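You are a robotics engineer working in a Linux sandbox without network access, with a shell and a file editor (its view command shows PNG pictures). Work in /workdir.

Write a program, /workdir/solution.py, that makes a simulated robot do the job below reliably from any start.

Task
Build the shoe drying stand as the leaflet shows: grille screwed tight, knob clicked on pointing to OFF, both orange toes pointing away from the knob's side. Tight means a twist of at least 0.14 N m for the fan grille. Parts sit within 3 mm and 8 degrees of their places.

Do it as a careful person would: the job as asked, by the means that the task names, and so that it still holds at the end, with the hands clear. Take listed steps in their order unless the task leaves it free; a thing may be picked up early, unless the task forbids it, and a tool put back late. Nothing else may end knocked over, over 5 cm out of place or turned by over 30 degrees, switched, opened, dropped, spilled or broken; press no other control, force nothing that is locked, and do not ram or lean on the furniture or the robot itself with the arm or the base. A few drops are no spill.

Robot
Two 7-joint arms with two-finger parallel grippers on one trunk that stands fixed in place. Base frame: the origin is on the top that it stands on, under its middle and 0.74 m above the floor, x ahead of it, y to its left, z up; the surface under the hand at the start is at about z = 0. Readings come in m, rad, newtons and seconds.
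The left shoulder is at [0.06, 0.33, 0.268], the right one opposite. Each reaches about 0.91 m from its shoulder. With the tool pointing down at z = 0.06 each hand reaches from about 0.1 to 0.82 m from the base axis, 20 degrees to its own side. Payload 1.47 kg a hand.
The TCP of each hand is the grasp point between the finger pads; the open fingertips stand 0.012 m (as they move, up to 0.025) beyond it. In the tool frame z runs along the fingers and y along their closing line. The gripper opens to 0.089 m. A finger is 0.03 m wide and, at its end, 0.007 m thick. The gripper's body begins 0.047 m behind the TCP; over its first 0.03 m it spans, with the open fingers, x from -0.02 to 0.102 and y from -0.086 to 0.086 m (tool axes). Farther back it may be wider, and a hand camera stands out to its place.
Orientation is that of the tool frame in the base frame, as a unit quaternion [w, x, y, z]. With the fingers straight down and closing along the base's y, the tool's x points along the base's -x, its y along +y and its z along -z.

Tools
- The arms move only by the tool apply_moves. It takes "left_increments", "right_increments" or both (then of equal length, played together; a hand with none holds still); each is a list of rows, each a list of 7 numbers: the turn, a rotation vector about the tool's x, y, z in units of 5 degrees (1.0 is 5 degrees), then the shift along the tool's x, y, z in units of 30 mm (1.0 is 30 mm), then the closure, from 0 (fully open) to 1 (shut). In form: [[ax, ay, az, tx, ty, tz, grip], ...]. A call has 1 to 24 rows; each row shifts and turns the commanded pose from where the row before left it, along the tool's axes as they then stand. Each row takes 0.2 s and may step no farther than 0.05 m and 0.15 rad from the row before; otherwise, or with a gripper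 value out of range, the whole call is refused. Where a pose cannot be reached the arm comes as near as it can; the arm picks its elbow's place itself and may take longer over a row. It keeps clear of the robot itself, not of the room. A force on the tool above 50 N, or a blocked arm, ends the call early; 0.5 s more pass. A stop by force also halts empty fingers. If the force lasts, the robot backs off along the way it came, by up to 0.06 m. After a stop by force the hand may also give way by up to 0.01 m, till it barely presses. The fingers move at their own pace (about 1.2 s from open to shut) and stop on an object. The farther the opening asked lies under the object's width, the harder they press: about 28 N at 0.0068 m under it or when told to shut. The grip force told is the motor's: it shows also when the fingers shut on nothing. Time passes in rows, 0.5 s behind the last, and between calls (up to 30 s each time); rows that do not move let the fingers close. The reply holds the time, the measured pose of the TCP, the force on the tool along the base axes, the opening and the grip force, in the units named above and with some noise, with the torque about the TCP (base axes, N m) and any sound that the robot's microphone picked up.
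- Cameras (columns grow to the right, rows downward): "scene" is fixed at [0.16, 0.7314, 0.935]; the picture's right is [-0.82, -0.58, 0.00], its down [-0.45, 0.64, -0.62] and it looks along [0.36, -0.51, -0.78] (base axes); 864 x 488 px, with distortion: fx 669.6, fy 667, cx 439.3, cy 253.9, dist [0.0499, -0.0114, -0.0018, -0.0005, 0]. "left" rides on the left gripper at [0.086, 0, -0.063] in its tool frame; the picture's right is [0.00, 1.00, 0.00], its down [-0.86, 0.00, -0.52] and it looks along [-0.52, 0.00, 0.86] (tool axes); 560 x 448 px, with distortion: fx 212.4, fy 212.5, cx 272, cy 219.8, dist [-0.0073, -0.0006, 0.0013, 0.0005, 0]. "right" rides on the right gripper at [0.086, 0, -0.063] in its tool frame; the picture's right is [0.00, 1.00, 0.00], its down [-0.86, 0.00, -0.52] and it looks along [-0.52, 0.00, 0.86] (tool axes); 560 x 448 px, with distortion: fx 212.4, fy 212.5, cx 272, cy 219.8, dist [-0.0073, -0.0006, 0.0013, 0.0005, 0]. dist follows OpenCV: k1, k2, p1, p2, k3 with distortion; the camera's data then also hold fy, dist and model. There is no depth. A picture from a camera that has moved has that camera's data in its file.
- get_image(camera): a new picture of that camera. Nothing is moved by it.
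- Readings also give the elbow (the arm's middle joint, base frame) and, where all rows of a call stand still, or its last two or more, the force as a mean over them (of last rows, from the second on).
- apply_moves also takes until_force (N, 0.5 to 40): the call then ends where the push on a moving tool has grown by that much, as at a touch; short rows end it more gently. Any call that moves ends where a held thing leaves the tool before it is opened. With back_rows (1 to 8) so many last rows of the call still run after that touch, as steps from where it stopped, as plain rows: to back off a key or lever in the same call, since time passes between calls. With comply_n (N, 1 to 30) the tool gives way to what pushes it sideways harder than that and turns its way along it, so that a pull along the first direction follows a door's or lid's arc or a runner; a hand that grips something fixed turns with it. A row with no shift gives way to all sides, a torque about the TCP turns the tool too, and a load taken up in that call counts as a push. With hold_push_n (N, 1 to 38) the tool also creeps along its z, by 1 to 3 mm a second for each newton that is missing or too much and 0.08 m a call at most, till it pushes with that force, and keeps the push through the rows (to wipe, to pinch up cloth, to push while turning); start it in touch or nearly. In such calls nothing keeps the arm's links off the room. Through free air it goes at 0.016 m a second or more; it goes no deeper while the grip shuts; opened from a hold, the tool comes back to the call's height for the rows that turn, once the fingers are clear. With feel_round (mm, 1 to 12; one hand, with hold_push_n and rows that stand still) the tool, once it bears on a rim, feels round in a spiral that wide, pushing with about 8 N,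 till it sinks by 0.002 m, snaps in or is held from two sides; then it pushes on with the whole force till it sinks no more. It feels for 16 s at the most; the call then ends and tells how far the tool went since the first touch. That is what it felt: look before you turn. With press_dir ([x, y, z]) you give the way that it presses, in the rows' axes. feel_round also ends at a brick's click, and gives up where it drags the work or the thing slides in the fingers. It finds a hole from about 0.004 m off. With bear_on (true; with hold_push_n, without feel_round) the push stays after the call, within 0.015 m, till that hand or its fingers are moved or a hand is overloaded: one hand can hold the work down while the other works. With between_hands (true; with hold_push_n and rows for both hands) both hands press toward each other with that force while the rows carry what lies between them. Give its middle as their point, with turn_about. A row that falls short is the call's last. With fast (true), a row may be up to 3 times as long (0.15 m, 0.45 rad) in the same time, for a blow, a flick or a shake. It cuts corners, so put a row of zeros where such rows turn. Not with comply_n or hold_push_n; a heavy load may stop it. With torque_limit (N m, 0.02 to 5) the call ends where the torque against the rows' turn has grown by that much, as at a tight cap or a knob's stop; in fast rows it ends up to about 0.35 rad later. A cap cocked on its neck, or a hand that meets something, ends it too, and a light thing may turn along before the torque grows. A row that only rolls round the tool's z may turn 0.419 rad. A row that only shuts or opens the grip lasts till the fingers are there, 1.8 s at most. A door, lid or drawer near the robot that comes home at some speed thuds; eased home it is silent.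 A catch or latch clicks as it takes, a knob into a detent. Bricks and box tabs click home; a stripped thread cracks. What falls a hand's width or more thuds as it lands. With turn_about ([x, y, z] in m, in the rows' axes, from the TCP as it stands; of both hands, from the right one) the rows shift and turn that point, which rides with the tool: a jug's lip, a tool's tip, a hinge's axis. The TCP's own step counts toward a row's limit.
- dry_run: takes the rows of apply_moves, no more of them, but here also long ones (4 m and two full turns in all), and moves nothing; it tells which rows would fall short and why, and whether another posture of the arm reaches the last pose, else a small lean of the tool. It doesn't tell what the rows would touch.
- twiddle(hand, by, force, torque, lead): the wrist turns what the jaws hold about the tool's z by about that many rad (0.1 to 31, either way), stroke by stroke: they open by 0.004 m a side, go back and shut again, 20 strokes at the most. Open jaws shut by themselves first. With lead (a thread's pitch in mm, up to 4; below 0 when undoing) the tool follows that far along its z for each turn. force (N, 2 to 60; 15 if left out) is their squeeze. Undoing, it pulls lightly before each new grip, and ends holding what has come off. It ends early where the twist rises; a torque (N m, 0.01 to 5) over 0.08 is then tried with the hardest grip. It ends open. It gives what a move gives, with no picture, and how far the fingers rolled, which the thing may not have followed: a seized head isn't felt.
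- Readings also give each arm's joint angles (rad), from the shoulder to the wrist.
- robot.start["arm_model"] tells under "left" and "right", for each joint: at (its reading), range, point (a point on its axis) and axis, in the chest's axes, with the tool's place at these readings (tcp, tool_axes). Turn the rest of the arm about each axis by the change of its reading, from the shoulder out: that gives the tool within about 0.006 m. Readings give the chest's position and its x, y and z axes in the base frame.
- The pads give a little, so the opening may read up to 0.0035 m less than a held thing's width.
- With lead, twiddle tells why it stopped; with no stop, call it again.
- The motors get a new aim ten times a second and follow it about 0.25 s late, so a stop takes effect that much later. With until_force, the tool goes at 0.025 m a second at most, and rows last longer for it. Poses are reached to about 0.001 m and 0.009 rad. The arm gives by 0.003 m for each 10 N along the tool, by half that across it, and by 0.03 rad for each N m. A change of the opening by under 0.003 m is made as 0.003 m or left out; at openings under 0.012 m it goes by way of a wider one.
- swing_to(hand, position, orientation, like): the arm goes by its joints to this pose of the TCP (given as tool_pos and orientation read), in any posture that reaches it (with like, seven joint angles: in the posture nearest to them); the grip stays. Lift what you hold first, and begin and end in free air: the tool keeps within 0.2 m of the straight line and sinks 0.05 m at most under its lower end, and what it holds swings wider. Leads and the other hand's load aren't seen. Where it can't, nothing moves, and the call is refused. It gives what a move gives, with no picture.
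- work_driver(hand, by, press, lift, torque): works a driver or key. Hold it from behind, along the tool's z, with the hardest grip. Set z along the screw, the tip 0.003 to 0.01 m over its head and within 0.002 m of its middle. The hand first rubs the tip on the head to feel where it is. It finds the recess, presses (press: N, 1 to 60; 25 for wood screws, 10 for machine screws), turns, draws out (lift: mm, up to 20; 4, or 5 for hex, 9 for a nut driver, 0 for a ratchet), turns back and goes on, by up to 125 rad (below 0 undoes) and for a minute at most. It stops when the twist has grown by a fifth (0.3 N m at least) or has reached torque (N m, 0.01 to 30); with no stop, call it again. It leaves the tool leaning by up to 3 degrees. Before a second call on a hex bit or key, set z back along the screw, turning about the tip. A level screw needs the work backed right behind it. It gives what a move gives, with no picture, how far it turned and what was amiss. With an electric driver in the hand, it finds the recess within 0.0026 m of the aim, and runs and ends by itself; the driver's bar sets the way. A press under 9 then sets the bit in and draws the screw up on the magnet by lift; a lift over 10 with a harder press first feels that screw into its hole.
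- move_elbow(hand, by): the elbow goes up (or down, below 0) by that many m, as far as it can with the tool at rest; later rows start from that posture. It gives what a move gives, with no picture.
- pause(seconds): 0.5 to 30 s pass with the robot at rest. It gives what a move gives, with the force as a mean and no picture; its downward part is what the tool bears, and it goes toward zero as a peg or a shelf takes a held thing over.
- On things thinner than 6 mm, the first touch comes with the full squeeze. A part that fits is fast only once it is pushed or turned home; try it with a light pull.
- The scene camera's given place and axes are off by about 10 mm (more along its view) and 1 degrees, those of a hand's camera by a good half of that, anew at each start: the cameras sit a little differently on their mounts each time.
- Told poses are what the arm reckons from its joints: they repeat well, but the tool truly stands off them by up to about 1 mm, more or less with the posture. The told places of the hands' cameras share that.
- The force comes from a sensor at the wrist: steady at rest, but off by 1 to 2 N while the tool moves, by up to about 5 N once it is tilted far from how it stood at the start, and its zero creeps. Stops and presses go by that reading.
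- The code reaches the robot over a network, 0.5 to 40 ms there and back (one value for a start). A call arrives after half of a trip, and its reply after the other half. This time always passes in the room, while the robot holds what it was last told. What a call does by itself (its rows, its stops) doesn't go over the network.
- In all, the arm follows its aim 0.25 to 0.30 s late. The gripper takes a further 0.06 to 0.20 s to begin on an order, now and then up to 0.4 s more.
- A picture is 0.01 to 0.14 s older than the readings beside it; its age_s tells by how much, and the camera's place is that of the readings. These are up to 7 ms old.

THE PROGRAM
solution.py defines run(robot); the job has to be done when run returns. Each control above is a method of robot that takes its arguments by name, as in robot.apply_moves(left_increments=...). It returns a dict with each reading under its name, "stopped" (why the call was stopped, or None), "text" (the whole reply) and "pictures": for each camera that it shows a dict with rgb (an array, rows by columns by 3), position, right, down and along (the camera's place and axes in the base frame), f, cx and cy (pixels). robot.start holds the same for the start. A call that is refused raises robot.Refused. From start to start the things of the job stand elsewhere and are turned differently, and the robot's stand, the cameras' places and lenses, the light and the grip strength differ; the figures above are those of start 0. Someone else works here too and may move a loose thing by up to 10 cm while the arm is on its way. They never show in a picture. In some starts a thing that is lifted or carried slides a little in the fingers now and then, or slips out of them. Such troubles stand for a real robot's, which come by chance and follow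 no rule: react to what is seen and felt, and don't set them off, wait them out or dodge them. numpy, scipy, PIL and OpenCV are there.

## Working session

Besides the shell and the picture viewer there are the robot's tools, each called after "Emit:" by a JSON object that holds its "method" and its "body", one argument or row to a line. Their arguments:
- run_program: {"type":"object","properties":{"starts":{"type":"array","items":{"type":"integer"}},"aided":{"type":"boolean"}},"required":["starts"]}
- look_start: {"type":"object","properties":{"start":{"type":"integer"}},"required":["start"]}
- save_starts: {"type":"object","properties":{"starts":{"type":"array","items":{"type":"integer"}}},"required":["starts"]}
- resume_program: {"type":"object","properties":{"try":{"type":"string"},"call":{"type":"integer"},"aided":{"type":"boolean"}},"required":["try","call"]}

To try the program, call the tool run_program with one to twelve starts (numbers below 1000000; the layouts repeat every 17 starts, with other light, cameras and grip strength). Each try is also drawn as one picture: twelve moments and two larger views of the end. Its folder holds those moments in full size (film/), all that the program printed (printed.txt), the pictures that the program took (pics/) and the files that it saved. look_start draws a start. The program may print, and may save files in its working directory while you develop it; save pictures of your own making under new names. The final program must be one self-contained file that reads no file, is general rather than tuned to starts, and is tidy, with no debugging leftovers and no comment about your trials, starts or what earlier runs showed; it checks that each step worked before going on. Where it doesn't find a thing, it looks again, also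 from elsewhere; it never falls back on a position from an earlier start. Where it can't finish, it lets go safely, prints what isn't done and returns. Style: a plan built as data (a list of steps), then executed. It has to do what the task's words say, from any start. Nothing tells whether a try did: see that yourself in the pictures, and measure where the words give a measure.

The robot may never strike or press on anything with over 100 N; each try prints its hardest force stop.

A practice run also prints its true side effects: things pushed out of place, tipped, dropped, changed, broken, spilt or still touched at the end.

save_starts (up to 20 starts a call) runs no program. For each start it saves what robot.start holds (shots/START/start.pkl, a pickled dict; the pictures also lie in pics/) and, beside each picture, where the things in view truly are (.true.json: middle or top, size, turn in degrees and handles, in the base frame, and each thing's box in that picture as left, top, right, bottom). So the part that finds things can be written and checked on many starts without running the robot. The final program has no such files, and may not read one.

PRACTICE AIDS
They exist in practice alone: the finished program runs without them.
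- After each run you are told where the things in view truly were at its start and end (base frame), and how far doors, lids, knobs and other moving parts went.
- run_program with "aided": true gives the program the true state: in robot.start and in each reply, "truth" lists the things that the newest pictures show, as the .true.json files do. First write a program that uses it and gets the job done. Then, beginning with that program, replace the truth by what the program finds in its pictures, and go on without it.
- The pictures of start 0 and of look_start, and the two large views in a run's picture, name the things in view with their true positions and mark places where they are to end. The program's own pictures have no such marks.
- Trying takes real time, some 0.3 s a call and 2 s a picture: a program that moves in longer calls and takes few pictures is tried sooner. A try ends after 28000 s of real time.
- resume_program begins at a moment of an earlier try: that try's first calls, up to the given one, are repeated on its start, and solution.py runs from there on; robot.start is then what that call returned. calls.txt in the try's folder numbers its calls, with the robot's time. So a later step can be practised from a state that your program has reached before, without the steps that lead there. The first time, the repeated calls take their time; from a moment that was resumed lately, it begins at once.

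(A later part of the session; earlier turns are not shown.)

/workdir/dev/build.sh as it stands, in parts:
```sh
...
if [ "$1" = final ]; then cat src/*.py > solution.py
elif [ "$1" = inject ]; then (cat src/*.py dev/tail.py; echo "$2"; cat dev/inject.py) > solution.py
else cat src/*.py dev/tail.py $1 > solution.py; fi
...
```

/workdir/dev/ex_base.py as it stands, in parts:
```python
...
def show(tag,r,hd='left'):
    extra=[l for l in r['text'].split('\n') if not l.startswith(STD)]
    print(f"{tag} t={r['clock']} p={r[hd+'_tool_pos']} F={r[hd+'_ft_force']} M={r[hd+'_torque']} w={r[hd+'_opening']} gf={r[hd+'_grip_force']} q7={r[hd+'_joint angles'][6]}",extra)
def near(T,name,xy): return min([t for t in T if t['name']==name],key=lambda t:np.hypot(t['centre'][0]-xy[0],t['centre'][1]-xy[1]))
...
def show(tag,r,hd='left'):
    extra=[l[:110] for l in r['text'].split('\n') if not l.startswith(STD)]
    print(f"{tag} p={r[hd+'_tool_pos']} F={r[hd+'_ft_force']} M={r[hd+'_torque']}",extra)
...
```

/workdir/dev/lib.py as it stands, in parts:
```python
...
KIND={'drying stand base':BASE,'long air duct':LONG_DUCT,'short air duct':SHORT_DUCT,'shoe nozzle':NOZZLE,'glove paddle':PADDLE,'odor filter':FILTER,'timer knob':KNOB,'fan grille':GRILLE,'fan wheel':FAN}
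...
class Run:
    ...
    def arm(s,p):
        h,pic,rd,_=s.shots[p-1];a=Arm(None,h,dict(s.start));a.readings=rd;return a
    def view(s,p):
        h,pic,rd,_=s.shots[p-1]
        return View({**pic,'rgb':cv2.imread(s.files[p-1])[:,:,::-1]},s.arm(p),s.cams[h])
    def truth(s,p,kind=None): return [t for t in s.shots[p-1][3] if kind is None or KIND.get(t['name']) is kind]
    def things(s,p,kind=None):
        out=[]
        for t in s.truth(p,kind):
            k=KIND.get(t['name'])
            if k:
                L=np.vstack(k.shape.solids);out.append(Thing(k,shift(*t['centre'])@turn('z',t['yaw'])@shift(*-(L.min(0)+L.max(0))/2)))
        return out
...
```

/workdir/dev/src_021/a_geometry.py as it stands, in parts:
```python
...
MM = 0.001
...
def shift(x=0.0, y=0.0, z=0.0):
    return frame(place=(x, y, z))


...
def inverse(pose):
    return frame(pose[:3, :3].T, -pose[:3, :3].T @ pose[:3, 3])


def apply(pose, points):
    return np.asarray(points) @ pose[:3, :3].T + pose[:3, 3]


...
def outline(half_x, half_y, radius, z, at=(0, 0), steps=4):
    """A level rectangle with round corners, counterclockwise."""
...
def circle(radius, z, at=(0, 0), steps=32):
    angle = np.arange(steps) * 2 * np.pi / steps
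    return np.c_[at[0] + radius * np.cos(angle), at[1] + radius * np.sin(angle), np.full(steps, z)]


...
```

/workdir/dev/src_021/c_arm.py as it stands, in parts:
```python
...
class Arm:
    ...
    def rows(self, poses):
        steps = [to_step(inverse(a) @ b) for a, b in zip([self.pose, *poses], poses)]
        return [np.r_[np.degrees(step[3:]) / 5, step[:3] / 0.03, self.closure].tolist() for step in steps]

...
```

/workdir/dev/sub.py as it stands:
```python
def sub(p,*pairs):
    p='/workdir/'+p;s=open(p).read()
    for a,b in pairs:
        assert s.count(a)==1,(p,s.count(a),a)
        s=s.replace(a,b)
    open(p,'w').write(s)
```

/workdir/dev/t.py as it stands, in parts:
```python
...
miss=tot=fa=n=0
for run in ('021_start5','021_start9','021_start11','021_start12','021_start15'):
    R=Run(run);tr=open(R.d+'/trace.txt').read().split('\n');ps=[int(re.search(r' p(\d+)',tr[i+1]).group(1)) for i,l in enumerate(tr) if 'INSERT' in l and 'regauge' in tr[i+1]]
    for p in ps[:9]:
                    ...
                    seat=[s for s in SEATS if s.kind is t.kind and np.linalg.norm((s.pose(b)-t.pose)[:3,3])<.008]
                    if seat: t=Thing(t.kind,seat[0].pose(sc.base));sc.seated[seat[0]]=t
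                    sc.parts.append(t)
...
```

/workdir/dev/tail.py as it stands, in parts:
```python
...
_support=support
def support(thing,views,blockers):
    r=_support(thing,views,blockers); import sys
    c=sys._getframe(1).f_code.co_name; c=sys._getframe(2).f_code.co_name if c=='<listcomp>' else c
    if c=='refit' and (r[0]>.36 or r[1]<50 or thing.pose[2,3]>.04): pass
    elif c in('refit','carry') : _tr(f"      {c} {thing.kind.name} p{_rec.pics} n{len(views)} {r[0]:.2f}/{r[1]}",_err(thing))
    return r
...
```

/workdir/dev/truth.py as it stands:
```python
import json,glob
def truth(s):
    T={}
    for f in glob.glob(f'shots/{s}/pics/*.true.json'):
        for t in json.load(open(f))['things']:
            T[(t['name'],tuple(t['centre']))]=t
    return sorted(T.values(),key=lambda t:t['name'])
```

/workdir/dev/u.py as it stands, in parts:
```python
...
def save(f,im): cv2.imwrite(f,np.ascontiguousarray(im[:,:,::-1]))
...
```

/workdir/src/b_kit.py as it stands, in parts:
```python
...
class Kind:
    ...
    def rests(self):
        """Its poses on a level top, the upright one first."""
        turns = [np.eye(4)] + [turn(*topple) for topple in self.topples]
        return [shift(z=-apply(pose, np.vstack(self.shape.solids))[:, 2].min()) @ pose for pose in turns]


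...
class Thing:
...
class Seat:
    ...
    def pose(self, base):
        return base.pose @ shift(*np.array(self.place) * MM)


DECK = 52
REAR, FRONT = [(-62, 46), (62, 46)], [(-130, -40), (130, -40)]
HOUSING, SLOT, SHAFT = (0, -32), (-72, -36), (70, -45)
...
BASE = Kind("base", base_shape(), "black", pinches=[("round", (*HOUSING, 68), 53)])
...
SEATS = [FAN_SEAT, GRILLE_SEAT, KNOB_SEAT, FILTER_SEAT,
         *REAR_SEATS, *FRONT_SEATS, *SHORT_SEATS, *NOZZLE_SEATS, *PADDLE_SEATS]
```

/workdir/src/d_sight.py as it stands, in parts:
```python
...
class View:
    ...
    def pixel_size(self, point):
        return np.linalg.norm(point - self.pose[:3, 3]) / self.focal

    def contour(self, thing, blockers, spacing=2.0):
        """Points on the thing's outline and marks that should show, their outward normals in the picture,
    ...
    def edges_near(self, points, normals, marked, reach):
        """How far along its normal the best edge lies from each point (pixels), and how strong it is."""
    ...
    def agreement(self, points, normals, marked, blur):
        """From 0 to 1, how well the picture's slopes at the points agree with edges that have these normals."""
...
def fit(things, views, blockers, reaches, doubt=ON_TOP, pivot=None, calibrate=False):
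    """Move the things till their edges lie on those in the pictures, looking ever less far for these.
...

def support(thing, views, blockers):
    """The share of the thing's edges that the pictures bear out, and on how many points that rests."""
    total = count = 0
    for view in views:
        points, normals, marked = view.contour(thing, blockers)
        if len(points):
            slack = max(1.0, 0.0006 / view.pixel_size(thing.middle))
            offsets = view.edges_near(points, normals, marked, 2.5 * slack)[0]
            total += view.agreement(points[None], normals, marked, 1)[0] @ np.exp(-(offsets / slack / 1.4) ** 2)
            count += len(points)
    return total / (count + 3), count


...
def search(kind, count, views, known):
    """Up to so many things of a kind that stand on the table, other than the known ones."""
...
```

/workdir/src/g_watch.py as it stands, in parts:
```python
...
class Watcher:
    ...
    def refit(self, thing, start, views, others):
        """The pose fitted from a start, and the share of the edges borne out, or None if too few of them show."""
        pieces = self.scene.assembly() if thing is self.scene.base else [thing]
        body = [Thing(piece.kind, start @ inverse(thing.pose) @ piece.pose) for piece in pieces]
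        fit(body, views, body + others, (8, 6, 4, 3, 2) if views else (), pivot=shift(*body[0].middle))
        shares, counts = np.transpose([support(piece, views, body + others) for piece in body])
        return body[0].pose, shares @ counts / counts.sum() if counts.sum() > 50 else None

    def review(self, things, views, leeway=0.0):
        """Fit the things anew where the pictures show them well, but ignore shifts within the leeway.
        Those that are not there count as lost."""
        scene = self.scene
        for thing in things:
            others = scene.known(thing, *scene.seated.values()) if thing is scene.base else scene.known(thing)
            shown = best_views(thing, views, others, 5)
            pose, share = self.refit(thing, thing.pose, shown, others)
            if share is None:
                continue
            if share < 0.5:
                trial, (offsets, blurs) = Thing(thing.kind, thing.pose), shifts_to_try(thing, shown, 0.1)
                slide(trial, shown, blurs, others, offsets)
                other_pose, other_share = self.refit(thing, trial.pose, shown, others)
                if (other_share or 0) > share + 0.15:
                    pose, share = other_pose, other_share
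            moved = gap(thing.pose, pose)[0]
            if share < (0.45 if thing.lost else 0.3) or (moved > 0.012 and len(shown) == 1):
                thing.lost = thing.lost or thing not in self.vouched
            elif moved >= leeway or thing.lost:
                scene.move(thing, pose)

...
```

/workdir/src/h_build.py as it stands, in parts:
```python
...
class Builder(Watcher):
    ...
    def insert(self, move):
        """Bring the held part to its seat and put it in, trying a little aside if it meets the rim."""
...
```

View /workdir/dev/o.png

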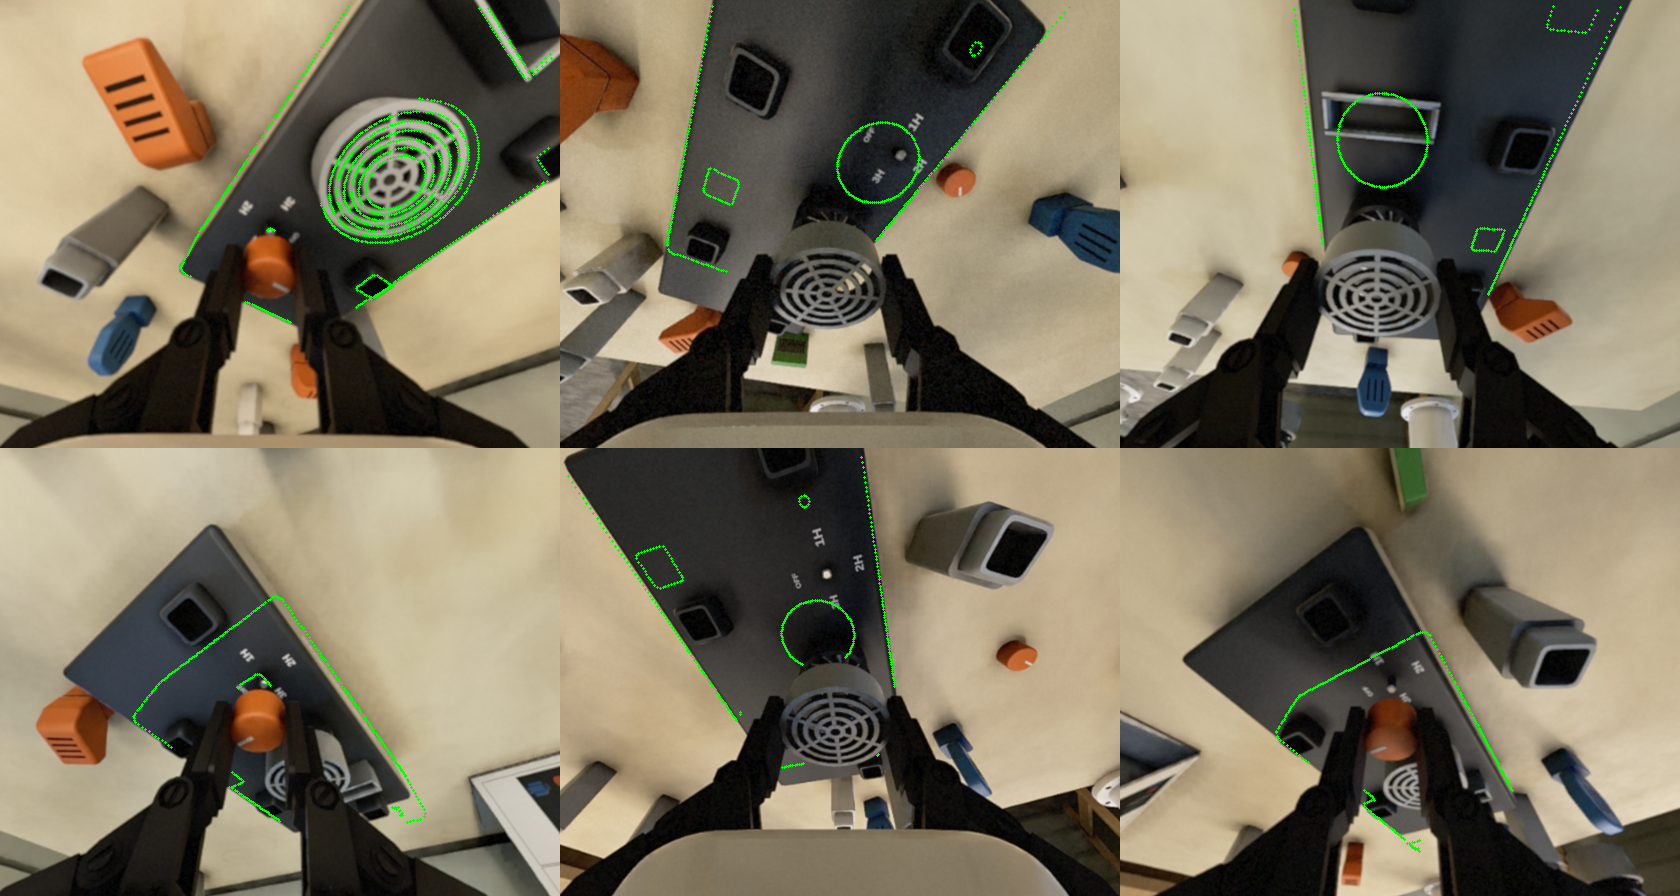

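```bash
cd /workdir && cat > dev/t2.py <<'E'
import sys;sys.path.insert(0,'dev')
from lib import *
for run in sys.argv[1:]:
    R=Run(run);print(run);prev=[];last=None
    for n,kw,r in R.L:
        if n=='get_image': prev.append(last)
        elif n!='dry_run': last=(n,kw)
    out={'left':[],'right':[]}
    for p in range(15,min(len(R.shots),75)):
        v=R.view(p)
        if v.pose[2,3]>.33: continue
        T=R.things(p);T=[t for t,tt in zip(T,[x for x in R.truth(p) if x['name'] in KIND]) if tt.get('tilt',0)<2]
        a=R.arm(p);near=[t for t in T if t.kind is BASE or (np.linalg.norm((t.middle-a.pose[:3,3])[:2])>.02)]
        if not near: continue
        b=near[0].pose
        fit(near,[v],T,(8,6,4,3,2),doubt=np.array([.01,.01,.01,0,0,.02]),pivot=shift(*a.pose[:3,3]))
        d=(near[0].pose@inverse(b));d=apply(d,a.pose[:3,3])-a.pose[:3,3]
        n,kw=prev[p-1];rows=kw.get(a.hand+'_increments',[[0]*7]);sp=np.linalg.norm(rows[-1][3:6])*30*np.sign(rows[-1][5])
        out[a.hand].append((sp,R.shots[p-1][1].get('age_s'),d[2]*1000))
    for h,o in out.items():
        o=np.array(o).reshape(-1,3)
        for name,m in (('still',abs(o[:,0])<1),('down',o[:,0]>=1),('up',o[:,0]<=-1)): print('  ',h,name,' '.join(f'{x[2]:.1f}({x[0]:.0f},{x[1]:.2f})' if name!='still' else f'{x[2]:.1f}' for x in o[m]))
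E
python dev/t2.py 021_start5 021_start16 021_start12
```

```text
021_start5
   left still 1.2 1.6 1.4 1.1 1.3 0.9 1.3 1.0 1.3 0.8 0.0 1.7 1.2 0.6 0.3
   left down 1.2(8,0.04) 1.4(28,0.04) 1.2(16,0.02) 1.1(15,0.03) 0.6(26,0.05) 1.4(26,0.03) 0.9(37,0.05)
   left up 1.5(-16,0.04) 1.1(-19,0.03) 0.9(-19,0.02) 0.9(-13,0.05) 1.0(-16,0.03) 1.3(-16,0.04) 0.6(-16,0.03)
   right still 1.7 2.2 1.1 1.1 1.0 1.2 1.3 1.8 1.6 1.6 1.8 1.4 2.1 2.7 1.8 0.8 0.8 0.9
   right down 0.8(30,0.03) 1.0(21,0.03) 0.3(25,0.05) 1.1(24,0.03) 0.4(37,0.05)
   right up 1.0(-19,0.02) 0.9(-13,0.05) 0.8(-15,0.04) 0.7(-16,0.04) 1.0(-16,0.04) 0.7(-16,0.04)
021_start16
   left still -1.0 -0.7 -0.3 -0.4 -0.7 -0.2 -0.8 -0.4 -0.0 -0.2 -0.4 -0.3 0.6 -0.3 1.2 -0.9 -0.5 -0.5 -0.8 -0.2 0.4
   left down -0.4(28,0.13) -0.1(28,0.12) -0.1(17,0.11) -0.8(16,0.14) -0.1(19,0.11)
   left up -0.6(-15,0.12) -0.3(-17,0.14) -0.6(-17,0.13) -1.1(-2,0.14) -0.1(-15,0.13) 0.1(-18,0.14) -1.2(-18,0.13) -0.4(-13,0.13) -1.1(-15,0.13)
   right still 1.8 0.3 0.9 -2.3 0.5 0.3 0.0 0.0 2.3 2.1 1.9 1.2 1.5 2.3 2.5
   right down 1.8(28,0.13) 1.0(28,0.13) 4.2(28,0.12) 0.7(28,0.12) 1.7(28,0.12)
   right up 2.4(-13,0.14) 1.7(-18,0.12) 1.9(-18,0.13) -5.3(-17,0.14) 1.3(-19,0.11)
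021_start12
   left still 0.7 0.9 1.7 2.1
   left down 1.3(28,0.02) 1.9(28,0.02)
   left up 1.5(-18,0.02) 2.2(-16,0.03)
   right still 1.8 1.3 1.0 0.6 1.8 2.1 0.9 1.2 1.6 2.7 2.3 2.7 1.1 1.3 1.7 2.3 1.5 1.5 2.1 2.9 1.6 1.7 1.5 1.7 2.1 2.9 1.8 2.2
   right down 0.7(28,0.03) 1.6(28,0.05) 0.8(28,0.03) 1.1(18,0.02) 0.9(16,0.02) 1.1(28,0.05) 1.4(20,0.02) 0.9(26,0.03) 0.8(26,0.03) 1.4(25,0.03) 1.3(25,0.04)
   right up 1.1(-15,0.03) 1.6(-16,0.03) 1.2(-16,0.03) 1.0(-17,0.03) 1.1(-17,0.04) 1.7(-19,0.04) 1.5(-18,0.03) 1.7(-13,0.03) 1.1(-19,0.04) 1.9(-15,0.04) 0.8(-16,0.05) 1.0(-16,0.04) 0.8(-16,0.04)
```

```bash
cd /workdir && cat > dev/t2.py <<'E'
import sys,re;sys.path.insert(0,'dev')
from lib import *
marks=[(outline(9.6, 9.6, 2, 68.6, at), 1) for at in REAR + FRONT]+[(circle(23.2, 78, HOUSING), 1), (circle(2.5, 74.4, HOUSING, 12), -1), (circle(2.7, 63.7, SHAFT, 12), -1),(outline(9.9, 28.8, 0.3, 72.7, SLOT, 2), -1), (outline(7.9, 26.8, 0.3, 72.7, SLOT, 2), 1)]
def split(body,v,bl):
    tot=np.zeros(2);cnt=np.zeros(2)
    for t in body:
        points,normals,marked=v.contour(t,bl)
        if len(points):
            slack=max(1.0,.0006/v.pixel_size(t.middle));o=v.edges_near(points,normals,marked,2.5*slack)[0]
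            a=v.agreement(points[None],normals,marked,1)[0]*np.exp(-(o/slack/1.4)**2)
            top=points[:,2]>.056
            tot+=[a[~top].sum(),a[top].sum()];cnt+=[(~top).sum(),top.sum()]
    return tot/(cnt+3),cnt
rows=[]
for run in ('021_start5','021_start9','021_start11','021_start12','021_start15','021_start16','021_start13','019_start1','019_start2','019_start3','019_start8','019_start10'):
    R=Run(run);tr=open(R.d+'/trace.txt').read().split('\n');ps=[int(re.search(r' p(\d+)',tr[i+1]).group(1)) for i,l in enumerate(tr) if 'INSERT' in l and 'regauge' in tr[i+1]]
    for k,p in enumerate(ps):
        v=R.view(p);T=R.things(p);b=[t for t in T if t.kind is BASE][0]
        for j,d in enumerate([(0,0),(.06,0),(-.06,0),(.035,0),(-.09,0)]):
            B=Thing(BASE,b.pose@shift(*d));body=[B];oth=[]
            for t in T:
                if t.kind is not BASE:
                    seat=[s for s in SEATS if s.kind is t.kind and np.linalg.norm((s.pose(b)-t.pose)[:3,3])<.008]
                    if seat: body.append(Thing(t.kind,seat[0].pose(B)))
                    else: oth.append(t)
            fit(body,[v],body+oth,(8,6,4,3,2),pivot=shift(*B.middle));s,c=split(body,v,body+oth);rows.append((int(run[9:]),k,j,*s,*c))
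np.save('/tmp/rows.npy',rows);r=np.array(rows)
t=r[r[:,2]==0];f=r[r[:,2]>0]
print('true lowest top share');print(t[np.argsort(t[:,4])[:16]])
print('stale highest top share');print(f[np.argsort(-f[:,4])[:16]])
print('true low counts',np.sort(t[:,6])[:20])
E
python dev/t2.py
```

```text
true lowest top share
[[  1.     1.     0.     0.55   0.32 229.   252.  ]
 [  3.     1.     0.     0.75   0.36 242.   194.  ]
 [ 11.     7.     0.     0.65   0.4  142.   112.  ]
 [ 11.     0.     0.     0.85   0.44 280.   239.  ]
 [  3.     6.     0.     0.49   0.44 216.   387.  ]
 [  5.     1.     0.     0.75   0.45 233.   186.  ]
 [  8.     2.     0.     0.67   0.46 296.   355.  ]
 [  3.     0.     0.     0.73   0.47 235.   268.  ]
 [ 12.     2.     0.     0.69   0.48 277.   220.  ]
 [  3.     2.     0.     0.82   0.49 258.   196.  ]
 [ 11.     1.     0.     0.84   0.5  213.   196.  ]
 [ 16.     1.     0.     0.75   0.5  247.   328.  ]
 [ 11.     2.     0.     0.47   0.51 274.   244.  ]
 [ 11.    13.     0.     0.58   0.51 126.   265.  ]
 [  9.     6.     0.     0.52   0.52 223.   339.  ]
 [  9.     7.     0.     0.45   0.53 220.   357.  ]]
stale highest top share
[[ 10.    13.     2.     0.33   0.36  99.    70.  ]
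 [ 12.     7.     1.     0.1    0.33  98.    86.  ]
 [  3.    13.     1.     0.14   0.28  92.   118.  ]
 [  9.    13.     2.     0.35   0.28  97.    71.  ]
 [ 15.    13.     2.     0.19   0.27  98.   117.  ]
 [ 15.     7.     2.     0.17   0.26 124.    75.  ]
 [ 11.    13.     2.     0.34   0.26 101.    80.  ]
 [  9.    13.     4.     0.16   0.24  69.    70.  ]
 [ 12.     7.     3.     0.19   0.22 124.    78.  ]
 [ 15.     6.     2.     0.32   0.22 164.   123.  ]
 [ 15.     6.     4.     0.28   0.21 150.    83.  ]
 [  3.    13.     3.     0.3    0.21 101.   151.  ]
 [ 16.    12.     2.     0.26   0.21  92.   118.  ]
 [ 11.    12.     3.     0.43   0.2  113.   349.  ]
 [ 15.    13.     4.     0.2    0.2   90.    80.  ]
 [  5.    12.     3.     0.39   0.2  113.   354.  ]]
true low counts [112. 122. 134. 149. 186. 194. 196. 196. 200. 220. 225. 229. 236. 239. 244. 248. 252. 265. 268. 274.]
```

```bash
cd /workdir && cat > /tmp/e.py <<'E'
import sys;sys.path.insert(0,'/workdir/dev')
from sub import sub
sub('src/d_sight.py',
('''def support(thing, views, blockers):
    """The share of the thing's edges that the pictures bear out, and on how many points that rests."""
    total = count = 0
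    for view in views:
        points, normals, marked = view.contour(thing, blockers)
        if len(points):
''','''def support(thing, views, blockers, above=-np.inf):
    """The share of the thing's edges (above a height) that the pictures bear out, and on how many points that rests."""
    total = count = 0
    for view in views:
        contour = view.contour(thing, blockers)
        points, normals, marked = (column[contour[0][:, 2] > above] for column in contour)
        if len(points):
'''))
sub('src/g_watch.py',
('''        shares, counts = np.transpose([support(piece, views, body + others) for piece in body])
        return body[0].pose, shares @ counts / counts.sum() if counts.sum() > 50 else None
''','''        results = []
        for above in (-np.inf, (DECK + 4) * MM) if thing is self.scene.base else (-np.inf,):
            shares, counts = np.transpose([support(piece, views, body + others, above) for piece in body])
            results += [shares @ counts / counts.sum()] if counts.sum() > 50 else []
        return body[0].pose, min(results, default=None)
'''),
('''or None if too few of them show."""''','''or None if too few of them show.
        The base's long sides fit even when it is shifted, so what stands on its deck has to fit by itself."""'''),
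("(0.45 if thing.lost else 0.3)","(0.42 if thing.lost else 0.27)"))
sub('dev/tail.py',("def support(thing,views,blockers):\n    r=_support(thing,views,blockers)","def support(thing,views,blockers,*a):\n    r=_support(thing,views,blockers,*a)"),("r[0]>.36 or","r[0]>.33 or"))
sub('dev/t.py',("sc.seated[seat[0]]=t","sc.seated[seat[0]]=t;sc.fastened.add(seat[0])"))
E
python /tmp/e.py && python dev/t.py; dev/build.sh inject "DROPS=3;CHANCE=.3;NEAR=(-.05,.10);KINDS=None;SEED=1"
```

```text
021_start12 48 [0, 1, 1, 1, 0, 1, 1]
021_start15 42 [0, 1, 1, 1, 0, 1, 1]
false alarms 0 45 missed 2 270 0.21164512634277344
2214 solution.py
```

Emit:
{"method": "run_program", "body": {
  "starts": [1,2,3,4,6,7],
  "aided": true
}}

```text
start 1: the program ran to its end; ended at 585 s after 345 calls; force stops 0; side effects: none; picture: runs/022_start1/film.png
truly, at the start (base frame, m): drying stand base middle [0.564, -0.054, 0.039], turned -91.0 degrees; long air duct middle [0.597, 0.277, 0.048], turned -13.0 degrees; long air duct middle [0.329, -0.096, 0.048], turned 147.0 degrees; long air duct middle [0.607, 0.366, 0.048], turned -63.0 degrees; long air duct middle [0.613, -0.374, 0.048], turned 39.0 degrees; short air duct middle [0.52, 0.186, 0.036], turned -15.0 degrees; shoe nozzle middle [0.383, 0.008, 0.029], turned 1.0 degrees; glove paddle middle [0.507, 0.296, 0.04], turned -89.0 degrees; short air duct middle [0.431, -0.462, 0.036], turned -151.0 degrees; shoe nozzle middle [0.39, -0.25, 0.029], turned -86.0 degrees; glove paddle middle [0.654, -0.284, 0.04], turned 70.0 degrees; fan wheel middle [0.756, -0.114, 0.017], turned 122.0 degrees; odor filter middle [0.621, 0.184, 0.023], turned 147.0 degrees; fan grille middle [0.406, 0.266, 0.011],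 turned 110.0 degrees; timer knob middle [0.501, -0.356, 0.009], turned 128.0 degrees
truly, at the end (base frame, m): drying stand base middle [0.564, -0.054, 0.039], turned -91.0 degrees; long air duct middle [0.611, 0.008, 0.1], turned -1.0 degrees; long air duct middle [0.521, -0.183, 0.1], turned 89.0 degrees; long air duct middle [0.526, 0.077, 0.1], turned -91.0 degrees; long air duct middle [0.608, -0.117, 0.1], turned -1.0 degrees; short air duct middle [0.61, 0.008, 0.168], turned -1.0 degrees; shoe nozzle middle [0.383, 0.008, 0.029], turned 1.0 degrees; glove paddle middle [0.507, 0.296, 0.04], turned -89.0 degrees; short air duct middle [0.843, -0.107, 0.017], turned 137.0 degrees; shoe nozzle middle [0.39, -0.25, 0.029], turned -86.0 degrees; glove paddle middle [0.654, -0.284, 0.04], turned 70.0 degrees; fan wheel middle [0.532, -0.053, 0.069], turned 136.0 degrees; odor filter middle [0.529, 0.019, 0.075], turned 88.0 degrees; fan grille middle [0.532, -0.053, 0.082], turned 20.0 degrees; timer knob middle [0.517, -0.123, 0.061], turned -90.0 degrees
drop short duct: Trouble at 'put the short ducts on the rear long ducts': injected
Trouble at 'put the short ducts on the rear long ducts': there is no way to take the short duct
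Trouble at 'put the short ducts on the rear long ducts': there is no way to take the short duct
Trouble at 'put the short ducts on the rear long ducts': there is no way to take the short duct
Trouble at 'put the short ducts on the rear long ducts': there is no way to take the short duct
Trouble at 'put the short ducts on the rear long ducts': there is no way to take the short duct
Trouble at 'put the short ducts on the rear long ducts': there is no way to take the short duct
Trouble at 'put the short ducts on the rear long ducts': there is no way to take the short duct
Trouble at 'put the short ducts on the rear long ducts': there is no way to take the short duct
Not done: put the short ducts on the rear long ducts; put the nozzles on the short ducts, toes away from the knob's side; put the paddles on the front long ducts; check the stand; take the hands away
CHECK worst 327.1 mm 92 deg; short duct [-124.8   -1.1    0.1] yaw 0 tilt 0; nozzle [   3.2 -242.3 -187.1] yaw 92 tilt 0; nozzle [ 137.  -230.8 -187.1] yaw 5 tilt 0; paddle [-219.   -23.1 -132. ] yaw 2 tilt 0; paddle [  98.4  134.  -132. ] yaw -19 tilt 0
elbow 0.26 t=585 cpu 52s calls 344 pics 68

start 2: the program ran to its end; ended at 412 s after 251 calls; force stops 0; side effects: none; picture: runs/022_start2/film.png
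truly, at the start (base frame, m): drying stand base middle [0.606, -0.025, 0.039], turned -88.0 degrees; long air duct middle [0.565, 0.358, 0.048], turned 48.0 degrees; long air duct middle [0.778, -0.128, 0.048], turned -165.0 degrees; long air duct middle [0.337, 0.296, 0.048], turned 44.0 degrees; long air duct middle [0.642, -0.24, 0.048], turned -127.0 degrees; short air duct middle [0.728, 0.25, 0.036], turned -154.0 degrees; shoe nozzle middle [0.615, 0.244, 0.029], turned -100.0 degrees; glove paddle middle [0.389, 0.148, 0.04], turned 16.0 degrees; short air duct middle [0.703, -0.413, 0.036], turned -41.0 degrees; shoe nozzle middle [0.563, -0.267, 0.029], turned -166.0 degrees; glove paddle middle [0.36, -0.326, 0.04], turned 77.0 degrees; fan wheel middle [0.442, 0.069, 0.017], turned -108.0 degrees; odor filter middle [0.626, -0.339, 0.023], turned -105.0 degrees; fan grille middle [0.288, -0.074, 0.011], turned 149.0 degrees; timer knob middle [0.47, -0.05, 0.009], turned 98.0 degrees
truly, at the end (base frame, m): drying stand base middle [0.586, -0.028, 0.039], turned -89.0 degrees; long air duct middle [0.565, 0.358, 0.048], turned 48.0 degrees; long air duct middle [0.376, -0.174, 0.048], turned -150.0 degrees; long air duct middle [0.337, 0.296, 0.048], turned 44.0 degrees; long air duct middle [0.3, 0.051, 0.048], turned -120.0 degrees; short air duct middle [0.728, 0.25, 0.036], turned -154.0 degrees; shoe nozzle middle [0.615, 0.244, 0.029], turned -100.0 degrees; glove paddle middle [0.389, 0.148, 0.04], turned 16.0 degrees; short air duct middle [0.703, -0.413, 0.036], turned -41.0 degrees; shoe nozzle middle [0.376, -0.049, 0.029], turned -60.0 degrees; glove paddle middle [0.36, -0.326, 0.04], turned 77.0 degrees; fan wheel middle [0.553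, -0.029, 0.069], turned -109.0 degrees; odor filter middle [0.589, -0.217, 0.006], turned -82.0 degrees; fan grille middle [0.554, -0.028, 0.082], turned 111.0 degrees; timer knob middle [0.542, -0.099, 0.061], turned -88.0 degrees
drop filter: Trouble at 'put the filter in its slot': injected
Trouble at 'put the filter in its slot': there is no way to take the filter
Trouble at 'put the filter in its slot': there is no way to take the filter
Trouble at 'put the filter in its slot': there is no way to take the filter
Trouble at 'put the filter in its slot': there is no way to take the filter
Trouble at 'put the filter in its slot': there is no way to take the filter
Trouble at 'put the filter in its slot': there is no way to take the filter
Trouble at 'put the filter in its slot': there is no way to take the filter
Not done: put the filter in its slot; put the long ducts on the base; put the short ducts on the rear long ducts; put the nozzles on the short ducts, toes away from the knob's side; put the paddles on the front long ducts; check the stand; take the hands away
CHECK worst 356.6 mm 90 deg; filter [261.   35.7 -69. ] yaw 7 tilt 90; rear long duct [ 204.3 -258.5  -52.4] yaw 29 tilt 0; rear long duct [  80.3 -258.5  -52.4] yaw 29 tilt 0; front long duct [  46.  -244.6  -52.4] yaw -31 tilt 0; front long duct [  12.3 -172.5  -52.4] yaw 29 tilt 0; short duct [-213.5  100.8 -131.9] yaw 25 tilt 0; short duct [ 325.    64.3 -131.9] yaw -42 tilt 0; nozzle [-209.5  -26.5 -187.1] yaw -11 tilt 0; nozzle [ -44.7 -270.5 -187.1] yaw 29 tilt 0; paddle [ -49.4 -153.9 -132. ] yaw -75 tilt 0; paddle [ 164.  -191.2 -132. ] yaw -14 tilt 0
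elbow 0.41 t=412 cpu 36s calls 250 pics 54

start 3: the program ran to its end; ended at 1587 s after 679 calls; force stops 0; side effects: none; picture: runs/022_start3/film.png
truly, at the start (base frame, m): drying stand base middle [0.49, 0.05, 0.039], turned -90.0 degrees; long air duct middle [0.66, -0.021, 0.048], turned -147.0 degrees; long air duct middle [0.471, -0.164, 0.048], turned -87.0 degrees; long air duct middle [0.351, 0.2, 0.048], turned 124.0 degrees; long air duct middle [0.346, -0.033, 0.048], turned 80.0 degrees; short air duct middle [0.305, 0.325, 0.036], turned -13.0 degrees; shoe nozzle middle [0.222, 0.135, 0.029], turned -157.0 degrees; glove paddle middle [0.551, 0.44, 0.04], turned -171.0 degrees; short air duct middle [0.467, -0.25, 0.036], turned 173.0 degrees; shoe nozzle middle [0.72, -0.14, 0.029], turned -26.0 degrees; glove paddle middle [0.617, -0.131, 0.04], turned -151.0 degrees; fan wheel middle [0.326, 0.397, 0.017], turned -64.0 degrees; odor filter middle [0.256, -0.195, 0.023], turned 58.0 degrees; fan grille middle [0.445, 0.356, 0.011], turned 115.0 degrees; timer knob middle [0.324, -0.307, 0.009], turned 16.0 degrees
truly, at the end (base frame, m): drying stand base middle [0.49, 0.05, 0.039], turned -90.0 degrees; long air duct middle [0.66, -0.021, 0.048], turned -147.0 degrees; long air duct middle [0.471, -0.164, 0.048], turned -87.0 degrees; long air duct middle [0.351, 0.2, 0.048], turned 124.0 degrees; long air duct middle [0.346, -0.033, 0.048], turned 80.0 degrees; short air duct middle [0.305, 0.325, 0.036], turned -13.0 degrees; shoe nozzle middle [0.351, 0.451, 0.029], turned -60.0 degrees; glove paddle middle [0.551, 0.44, 0.04], turned -171.0 degrees; short air duct middle [0.467, -0.25, 0.036],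 turned 173.0 degrees; shoe nozzle middle [0.72, -0.14, 0.029], turned -26.0 degrees; glove paddle middle [0.617, -0.131, 0.04], turned -151.0 degrees; fan wheel middle [0.152, 0.056, 0.021], turned -33.0 degrees; odor filter middle [0.256, -0.195, 0.023], turned 58.0 degrees; fan grille middle [0.445, 0.356, 0.011], turned 115.0 degrees; timer knob middle [0.324, -0.307, 0.009], turned 16.0 degrees
drop fan wheel: Trouble at 'put the fan wheel on its pin': injected
drop fan wheel: Trouble at 'put the fan wheel on its pin': injected
Trouble at 'find the base and all parts': the base is not to be seen
Trouble at 'find the base and all parts': the fan wheel is not to be seen
Trouble at 'find the base and all parts': the base is not to be seen
Trouble at 'put the fan wheel on its pin': there is no way to take the fan wheel
Trouble at 'lay out the parts that are hard to get at': there is no way to take the fan wheel
Trouble at 'lay out the parts that are hard to get at': there is no way to take the fan wheel
Trouble at 'lay out the parts that are hard to get at': there is no way to take the fan wheel
Trouble at 'lay out the parts that are hard to get at': there is no way to take the fan wheel
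Trouble at 'lay out the parts that are hard to get at': there is no way to take the fan wheel
Trouble at 'lay out the parts that are hard to get at': there is no way to take the fan wheel
Trouble at 'lay out the parts that are hard to get at': there is no way to take the fan wheel
Trouble at 'lay out the parts that are hard to get at': there is no way to take the fan wheel
Not done: lay out the parts that are hard to get at; put the fan wheel on its pin; set the grille on the housing; screw the grille tight; set the knob on its shaft; point the knob to OFF; click the knob on; see that the knob still points to OFF; put the filter in its slot; put the long ducts on the base; put the short ducts on the rear long ducts; put the nozzles on the short ducts, toes away from the knob's side; put the paddles on the front long ducts; check the stand; take the hands away
CHECK worst 377.4 mm 106 deg; fan wheel [  -6.  -306.   -48.1] yaw 0 tilt 90; grille [-306.   -13.   -71.1] yaw 0 tilt 0; knob [ 287. -121.  -52.] yaw 106 tilt 0; filter [ 317. -198.  -52.] yaw -32 tilt 0; rear long duct [133.  124.  -52.4] yaw 33 tilt 0; rear long duct [  9.  124.  -52.4] yaw 33 tilt 0; front long duct [-20.  -99.  -52.4] yaw 34 tilt 0; front long duct [ 84.   21.  -52.4] yaw 3 tilt 0; short duct [-213.  -231.  -131.9] yaw -13 tilt 0; short duct [ 238.   -69.  -131.9] yaw -7 tilt 0; nozzle [ 252.   169.8 -187.1] yaw 64 tilt 0; nozzle [ 128.   169.8 -187.1] yaw 64 tilt 0; paddle [-260.  101. -132.] yaw -81 tilt 0; paddle [  51.  167. -132.] yaw -61 tilt 0
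elbow 0.34 t=1587 cpu 468s calls 678 pics 240

start 4: the program ran to its end; ended at 784 s after 436 calls; force stops 0; side effects: none; picture: runs/022_start4/film.png
truly, at the start (base frame, m): drying stand base middle [0.748, -0.189, 0.039], turned -132.0 degrees; long air duct middle [0.319, 0.074, 0.048], turned -1.0 degrees; long air duct middle [0.5, 0.046, 0.048], turned 155.0 degrees; long air duct middle [0.507, 0.223, 0.048], turned -5.0 degrees; long air duct middle [0.423, -0.169, 0.048], turned 132.0 degrees; short air duct middle [0.443, 0.096, 0.036], turned -177.0 degrees; shoe nozzle middle [0.54, 0.363, 0.029], turned -93.0 degrees; glove paddle middle [0.701, 0.189, 0.04], turned -128.0 degrees; short air duct middle [0.466, -0.361, 0.036], turned 124.0 degrees; shoe nozzle middle [0.516, -0.025, 0.029], turned 119.0 degrees; glove paddle middle [0.502, -0.178, 0.04], turned 5.0 degrees; fan wheel middle [0.356, -0.053, 0.017], turned 5.0 degrees; odor filter middle [0.42, -0.293, 0.023], turned -125.0 degrees; fan grille middle [0.324, -0.14, 0.011], turned 107.0 degrees; timer knob middle [0.464, 0.152, 0.009], turned 52.0 degrees
truly, at the end (base frame, m): drying stand base middle [0.615, -0.194, 0.039], turned -121.0 degrees; long air duct middle [0.319, 0.074, 0.048], turned -1.0 degrees; long air duct middle [0.5, 0.046, 0.048], turned 155.0 degrees; long air duct middle [0.426, -0.001, 0.048], turned -30.0 degrees; long air duct middle [0.325, -0.049, 0.048], turned 150.0 degrees; short air duct middle [0.443, 0.096, 0.036], turned -177.0 degrees; shoe nozzle middle [0.376, 0.224, 0.029], turned -150.0 degrees; glove paddle middle [0.551, 0.125, 0.04], turned 150.0 degrees; short air duct middle [0.476, -0.5, 0.036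], turned 60.0 degrees; shoe nozzle middle [0.516, -0.025, 0.029], turned 119.0 degrees; glove paddle middle [0.225, 0.0, 0.04], turned 60.0 degrees; fan wheel middle [0.587, -0.178, 0.069], turned -69.0 degrees; odor filter middle [0.443, -0.256, 0.006], turned 168.0 degrees; fan grille middle [0.587, -0.177, 0.082], turned 79.0 degrees; timer knob middle [0.54, -0.231, 0.061], turned -123.0 degrees
drop knob: Trouble at 'set the knob on its shaft': injected
drop filter: Trouble at 'put the filter in its slot': injected
Trouble at 'put the filter in its slot': there is no way to take the filter
Trouble at 'put the filter in its slot': there is no way to take the filter
Trouble at 'put the filter in its slot': there is no way to take the filter
Trouble at 'put the filter in its slot': there is no way to take the filter
Trouble at 'put the filter in its slot': there is no way to take the filter
Trouble at 'put the filter in its slot': there is no way to take the filter
Trouble at 'put the filter in its slot': there is no way to take the filter
Not done: put the filter in its slot; put the long ducts on the base; put the short ducts on the rear long ducts; put the nozzles on the short ducts, toes away from the knob's side; put the paddles on the front long ducts; check the stand; take the hands away
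CHECK worst 426.5 mm 120 deg; filter [213.7 -79.5 -69. ] yaw -71 tilt 90; rear long duct [ -84.5 -268.2  -52.4] yaw 6 tilt 0; rear long duct [-130.1 -307.4  -52.4] yaw 1 tilt 0; front long duct [ -16.5 -182.2  -52.4] yaw 6 tilt 0; front long duct [-198.1 -221.4  -52.4] yaw 1 tilt 0; short duct [ -98.  -342.8 -131.9] yaw 34 tilt 0; short duct [ 271.9   -7.5 -131.9] yaw 1 tilt 0; nozzle [ -31.9 -232.1 -187.1] yaw -120 tilt 0; nozzle [-155.9 -232.1 -187.1] yaw -120 tilt 0; paddle [-110.5 -179.2 -132. ] yaw -89 tilt 0; paddle [ -95.4 -394.2 -132. ] yaw 1 tilt 0
elbow 0.38 t=784 cpu 146s calls 435 pics 95

start 6: the program ran to its end; ended at 428 s after 285 calls; force stops 0; side effects: none; picture: runs/022_start6/film.png
truly, at the start (base frame, m): drying stand base middle [0.612, 0.025, 0.039], turned -93.0 degrees; long air duct middle [0.504, 0.296, 0.048], turned 66.0 degrees; long air duct middle [0.779, -0.304, 0.048], turned 145.0 degrees; long air duct middle [0.356, 0.315, 0.048], turned 51.0 degrees; long air duct middle [0.859, -0.156, 0.048], turned -134.0 degrees; short air duct middle [0.453, 0.364, 0.036], turned 159.0 degrees; shoe nozzle middle [0.476, 0.153, 0.029], turned 21.0 degrees; glove paddle middle [0.655, 0.343, 0.04], turned 175.0 degrees; short air duct middle [0.807, -0.033, 0.036], turned 153.0 degrees; shoe nozzle middle [0.409, -0.225, 0.029], turned -82.0 degrees; glove paddle middle [0.683, -0.198, 0.04], turned -154.0 degrees; fan wheel middle [0.759, 0.142, 0.017], turned 41.0 degrees; odor filter middle [0.59, -0.288, 0.023], turned 122.0 degrees; fan grille middle [0.405, 0.03, 0.011], turned 74.0 degrees; timer knob middle [0.414, -0.09, 0.009], turned 171.0 degrees
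truly, at the end (base frame, m): drying stand base middle [0.59, 0.016, 0.039], turned -92.0 degrees; long air duct middle [0.504, 0.296, 0.048], turned 66.0 degrees; long air duct middle [0.276, -0.025, 0.048], turned -120.0 degrees; long air duct middle [0.356, 0.315, 0.048], turned 51.0 degrees; long air duct middle [0.302, 0.101, 0.048], turned -120.0 degrees; short air duct middle [0.453, 0.364, 0.036], turned 159.0 degrees; shoe nozzle middle [0.401, 0.175, 0.029], turned 60.0 degrees; glove paddle middle [0.655, 0.343, 0.04], turned 175.0 degrees; short air duct middle [0.376, -0.15, 0.036], turned 150.0 degrees; shoe nozzle middle [0.409, -0.225, 0.029], turned -82.0 degrees; glove paddle middle [0.683, -0.198, 0.04], turned -154.0 degrees; fan wheel middle [0.558, 0.018, 0.069], turned 33.0 degrees; odor filter middle [0.59, -0.288, 0.023], turned 122.0 degrees; fan grille middle [0.55, -0.425, 0.011], turned 124.0 degrees; timer knob middle [0.414, -0.09, 0.009], turned 171.0 degrees
drop grille: Trouble at 'set the grille on the housing': injected
Trouble at 'set the grille on the housing': the right arm would be in the robot's own way
Trouble at 'set the grille on the housing': the right arm would be in the robot's own way
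Trouble at 'set the grille on the housing': the right arm would be in the robot's own way
Trouble at 'set the grille on the housing': the right arm would be in the robot's own way
Trouble at 'set the grille on the housing': the right arm would be in the robot's own way
Trouble at 'set the grille on the housing': the right arm would be in the robot's own way
Trouble at 'set the grille on the housing': the right arm would be in the robot's own way
Not done: set the grille on the housing; screw the grille tight; set the knob on its shaft; point the knob to OFF; click the knob on; see that the knob still points to OFF; put the filter in its slot; put the long ducts on the base; put the short ducts on the rear long ducts; put the nozzles on the short ducts, toes away from the knob's side; put the paddles on the front long ducts; check the stand; take the hands away
CHECK worst 447.9 mm 152 deg; grille [442.1   7.4 -71.1] yaw 0 tilt 0; knob [  42.1 -127.2  -52. ] yaw -97 tilt 0; filter [375.8  46.6 -52. ] yaw 34 tilt 0; rear long duct [-214.8 -141.7  -52.4] yaw -22 tilt 0; rear long duct [-136.9 -336.8  -52.4] yaw -28 tilt 0; front long duct [-146.8  -55.7  -52.4] yaw -22 tilt 0; front long duct [-204.9 -250.8  -52.4] yaw -28 tilt 0; short duct [-281.  -195.1 -131.9] yaw -19 tilt 0; short duct [ 111.4 -254.1 -131.9] yaw -28 tilt 0; nozzle [ -90.3 -254.6 -187.1] yaw 152 tilt 0; nozzle [ 185.2 -232.7 -187.1] yaw 10 tilt 0; paddle [-199.1   93.5 -132. ] yaw 87 tilt 0; paddle [  80.6  140.4 -132. ] yaw -62 tilt 0
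elbow 0.31 t=428 cpu 45s calls 284 pics 58

start 7: the program ran to its end; ended at 903 s after 517 calls; force stops 0; side effects: none; picture: runs/022_start7/film.png
truly, at the start (base frame, m): drying stand base middle [0.455, -0.272, 0.039], turned 118.0 degrees; long air duct middle [0.383, 0.067, 0.048], turned 146.0 degrees; long air duct middle [0.275, -0.424, 0.048], turned 133.0 degrees; long air duct middle [0.712, 0.194, 0.048], turned -57.0 degrees; long air duct middle [0.149, -0.22, 0.048], turned 171.0 degrees; short air duct middle [0.614, 0.122, 0.036], turned -82.0 degrees; shoe nozzle middle [0.587, -0.107, 0.029], turned -144.0 degrees; glove paddle middle [0.398, -0.005, 0.04], turned -117.0 degrees; short air duct middle [0.238, -0.305, 0.036], turned 139.0 degrees; shoe nozzle middle [0.198, -0.116, 0.029], turned -123.0 degrees; glove paddle middle [0.268, -0.064, 0.04], turned 28.0 degrees; fan wheel middle [0.633, 0.041, 0.017], turned 13.0 degrees; odor filter middle [0.5, 0.052, 0.023], turned 42.0 degrees; fan grille middle [0.292, 0.101, 0.011], turned 132.0 degrees; timer knob middle [0.168, -0.389, 0.009], turned 2.0 degrees
truly, at the end (base frame, m): drying stand base middle [0.482, -0.277, 0.039], turned 151.0 degrees; long air duct middle [0.399, -0.107, 0.017], turned -112.0 degrees; long air duct middle [0.377, 0.153, 0.048], turned -59.0 degrees; long air duct middle [0.388, -0.179, 0.1], turned -29.0 degrees; long air duct middle [0.514, -0.347, 0.1], turned 61.0 degrees; short air duct middle [0.614, 0.122, 0.036], turned -82.0 degrees; shoe nozzle middle [0.587, -0.107, 0.029], turned -144.0 degrees; glove paddle middle [0.4, 0.001, 0.04], turned -116.0 degrees; short air duct middle [0.238, -0.305,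 0.036], turned 139.0 degrees; shoe nozzle middle [0.198, -0.116, 0.029], turned -123.0 degrees; glove paddle middle [0.268, -0.064, 0.04], turned 28.0 degrees; fan wheel middle [0.498, -0.249, 0.069], turned 34.0 degrees; odor filter middle [0.562, -0.28, 0.075], turned 151.0 degrees; fan grille middle [0.498, -0.249, 0.082], turned -163.0 degrees; timer knob middle [0.443, -0.204, 0.061], turned 152.0 degrees
Trouble at 'set the grille on the housing': the right arm stopped in row 2 (right hand): the force on the tool changed by as much as was asked
Trouble at 'have both hands free': the right arm fell short
Trouble at 'set the grille on the housing': the base is not where it was
drop filter: Trouble at 'put the filter in its slot': injected
drop front long duct: Trouble at 'put the long ducts on the base': injected
drop front long duct: Trouble at 'put the long ducts on the base': injected
Trouble at 'put the long ducts on the base': no free way for the right arm
Trouble at 'find the base and all parts': no free way for the right arm
Trouble at 'find the base and all parts': no free way for the right arm
Trouble at 'find the base and all parts': no free way for the right arm
Trouble at 'find the base and all parts': no free way for the right arm
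Trouble at 'find the base and all parts': no free way for the right arm
Trouble at 'find the base and all parts': no free way for the right arm
Trouble at 'find the base and all parts': no free way for the right arm
Trouble at 'find the base and all parts': no free way for the right arm
Not done: find the base and all parts; have the base within reach; lay out the parts that are hard to get at; put the fan wheel on its pin; set the grille on the housing; screw the grille tight; set the knob on its shaft; point the knob to OFF; click the knob on; see that the knob still points to OFF; put the filter in its slot; put the long ducts on the base; put the short ducts on the rear long ducts; put the nozzles on the short ducts, toes away from the knob's side; put the paddles on the front long ducts; check the stand; take the hands away
CHECK worst 396.7 mm 179 deg; filter [ 0.6 -0.2 -0. ] yaw 0 tilt 179; rear long duct [ 67.7 -86.1  -0.4] yaw 0 tilt 0; front long duct [68.1 85.7 -0.4] yaw 0 tilt 0; short duct [ 261.8   96.8 -131.9] yaw -12 tilt 0; short duct [ 137.8   96.8 -131.9] yaw -12 tilt 0; nozzle [  52.6 -259.8 -187.1] yaw 65 tilt 0; nozzle [ -71.4 -259.8 -187.1] yaw 65 tilt 0; paddle [ 336.5 -163.4 -132. ] yaw -87 tilt 0; paddle [ 160.4  -42.5 -132. ] yaw 57 tilt 0
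elbow 0.37 t=902 cpu 77s calls 516 pics 108
```

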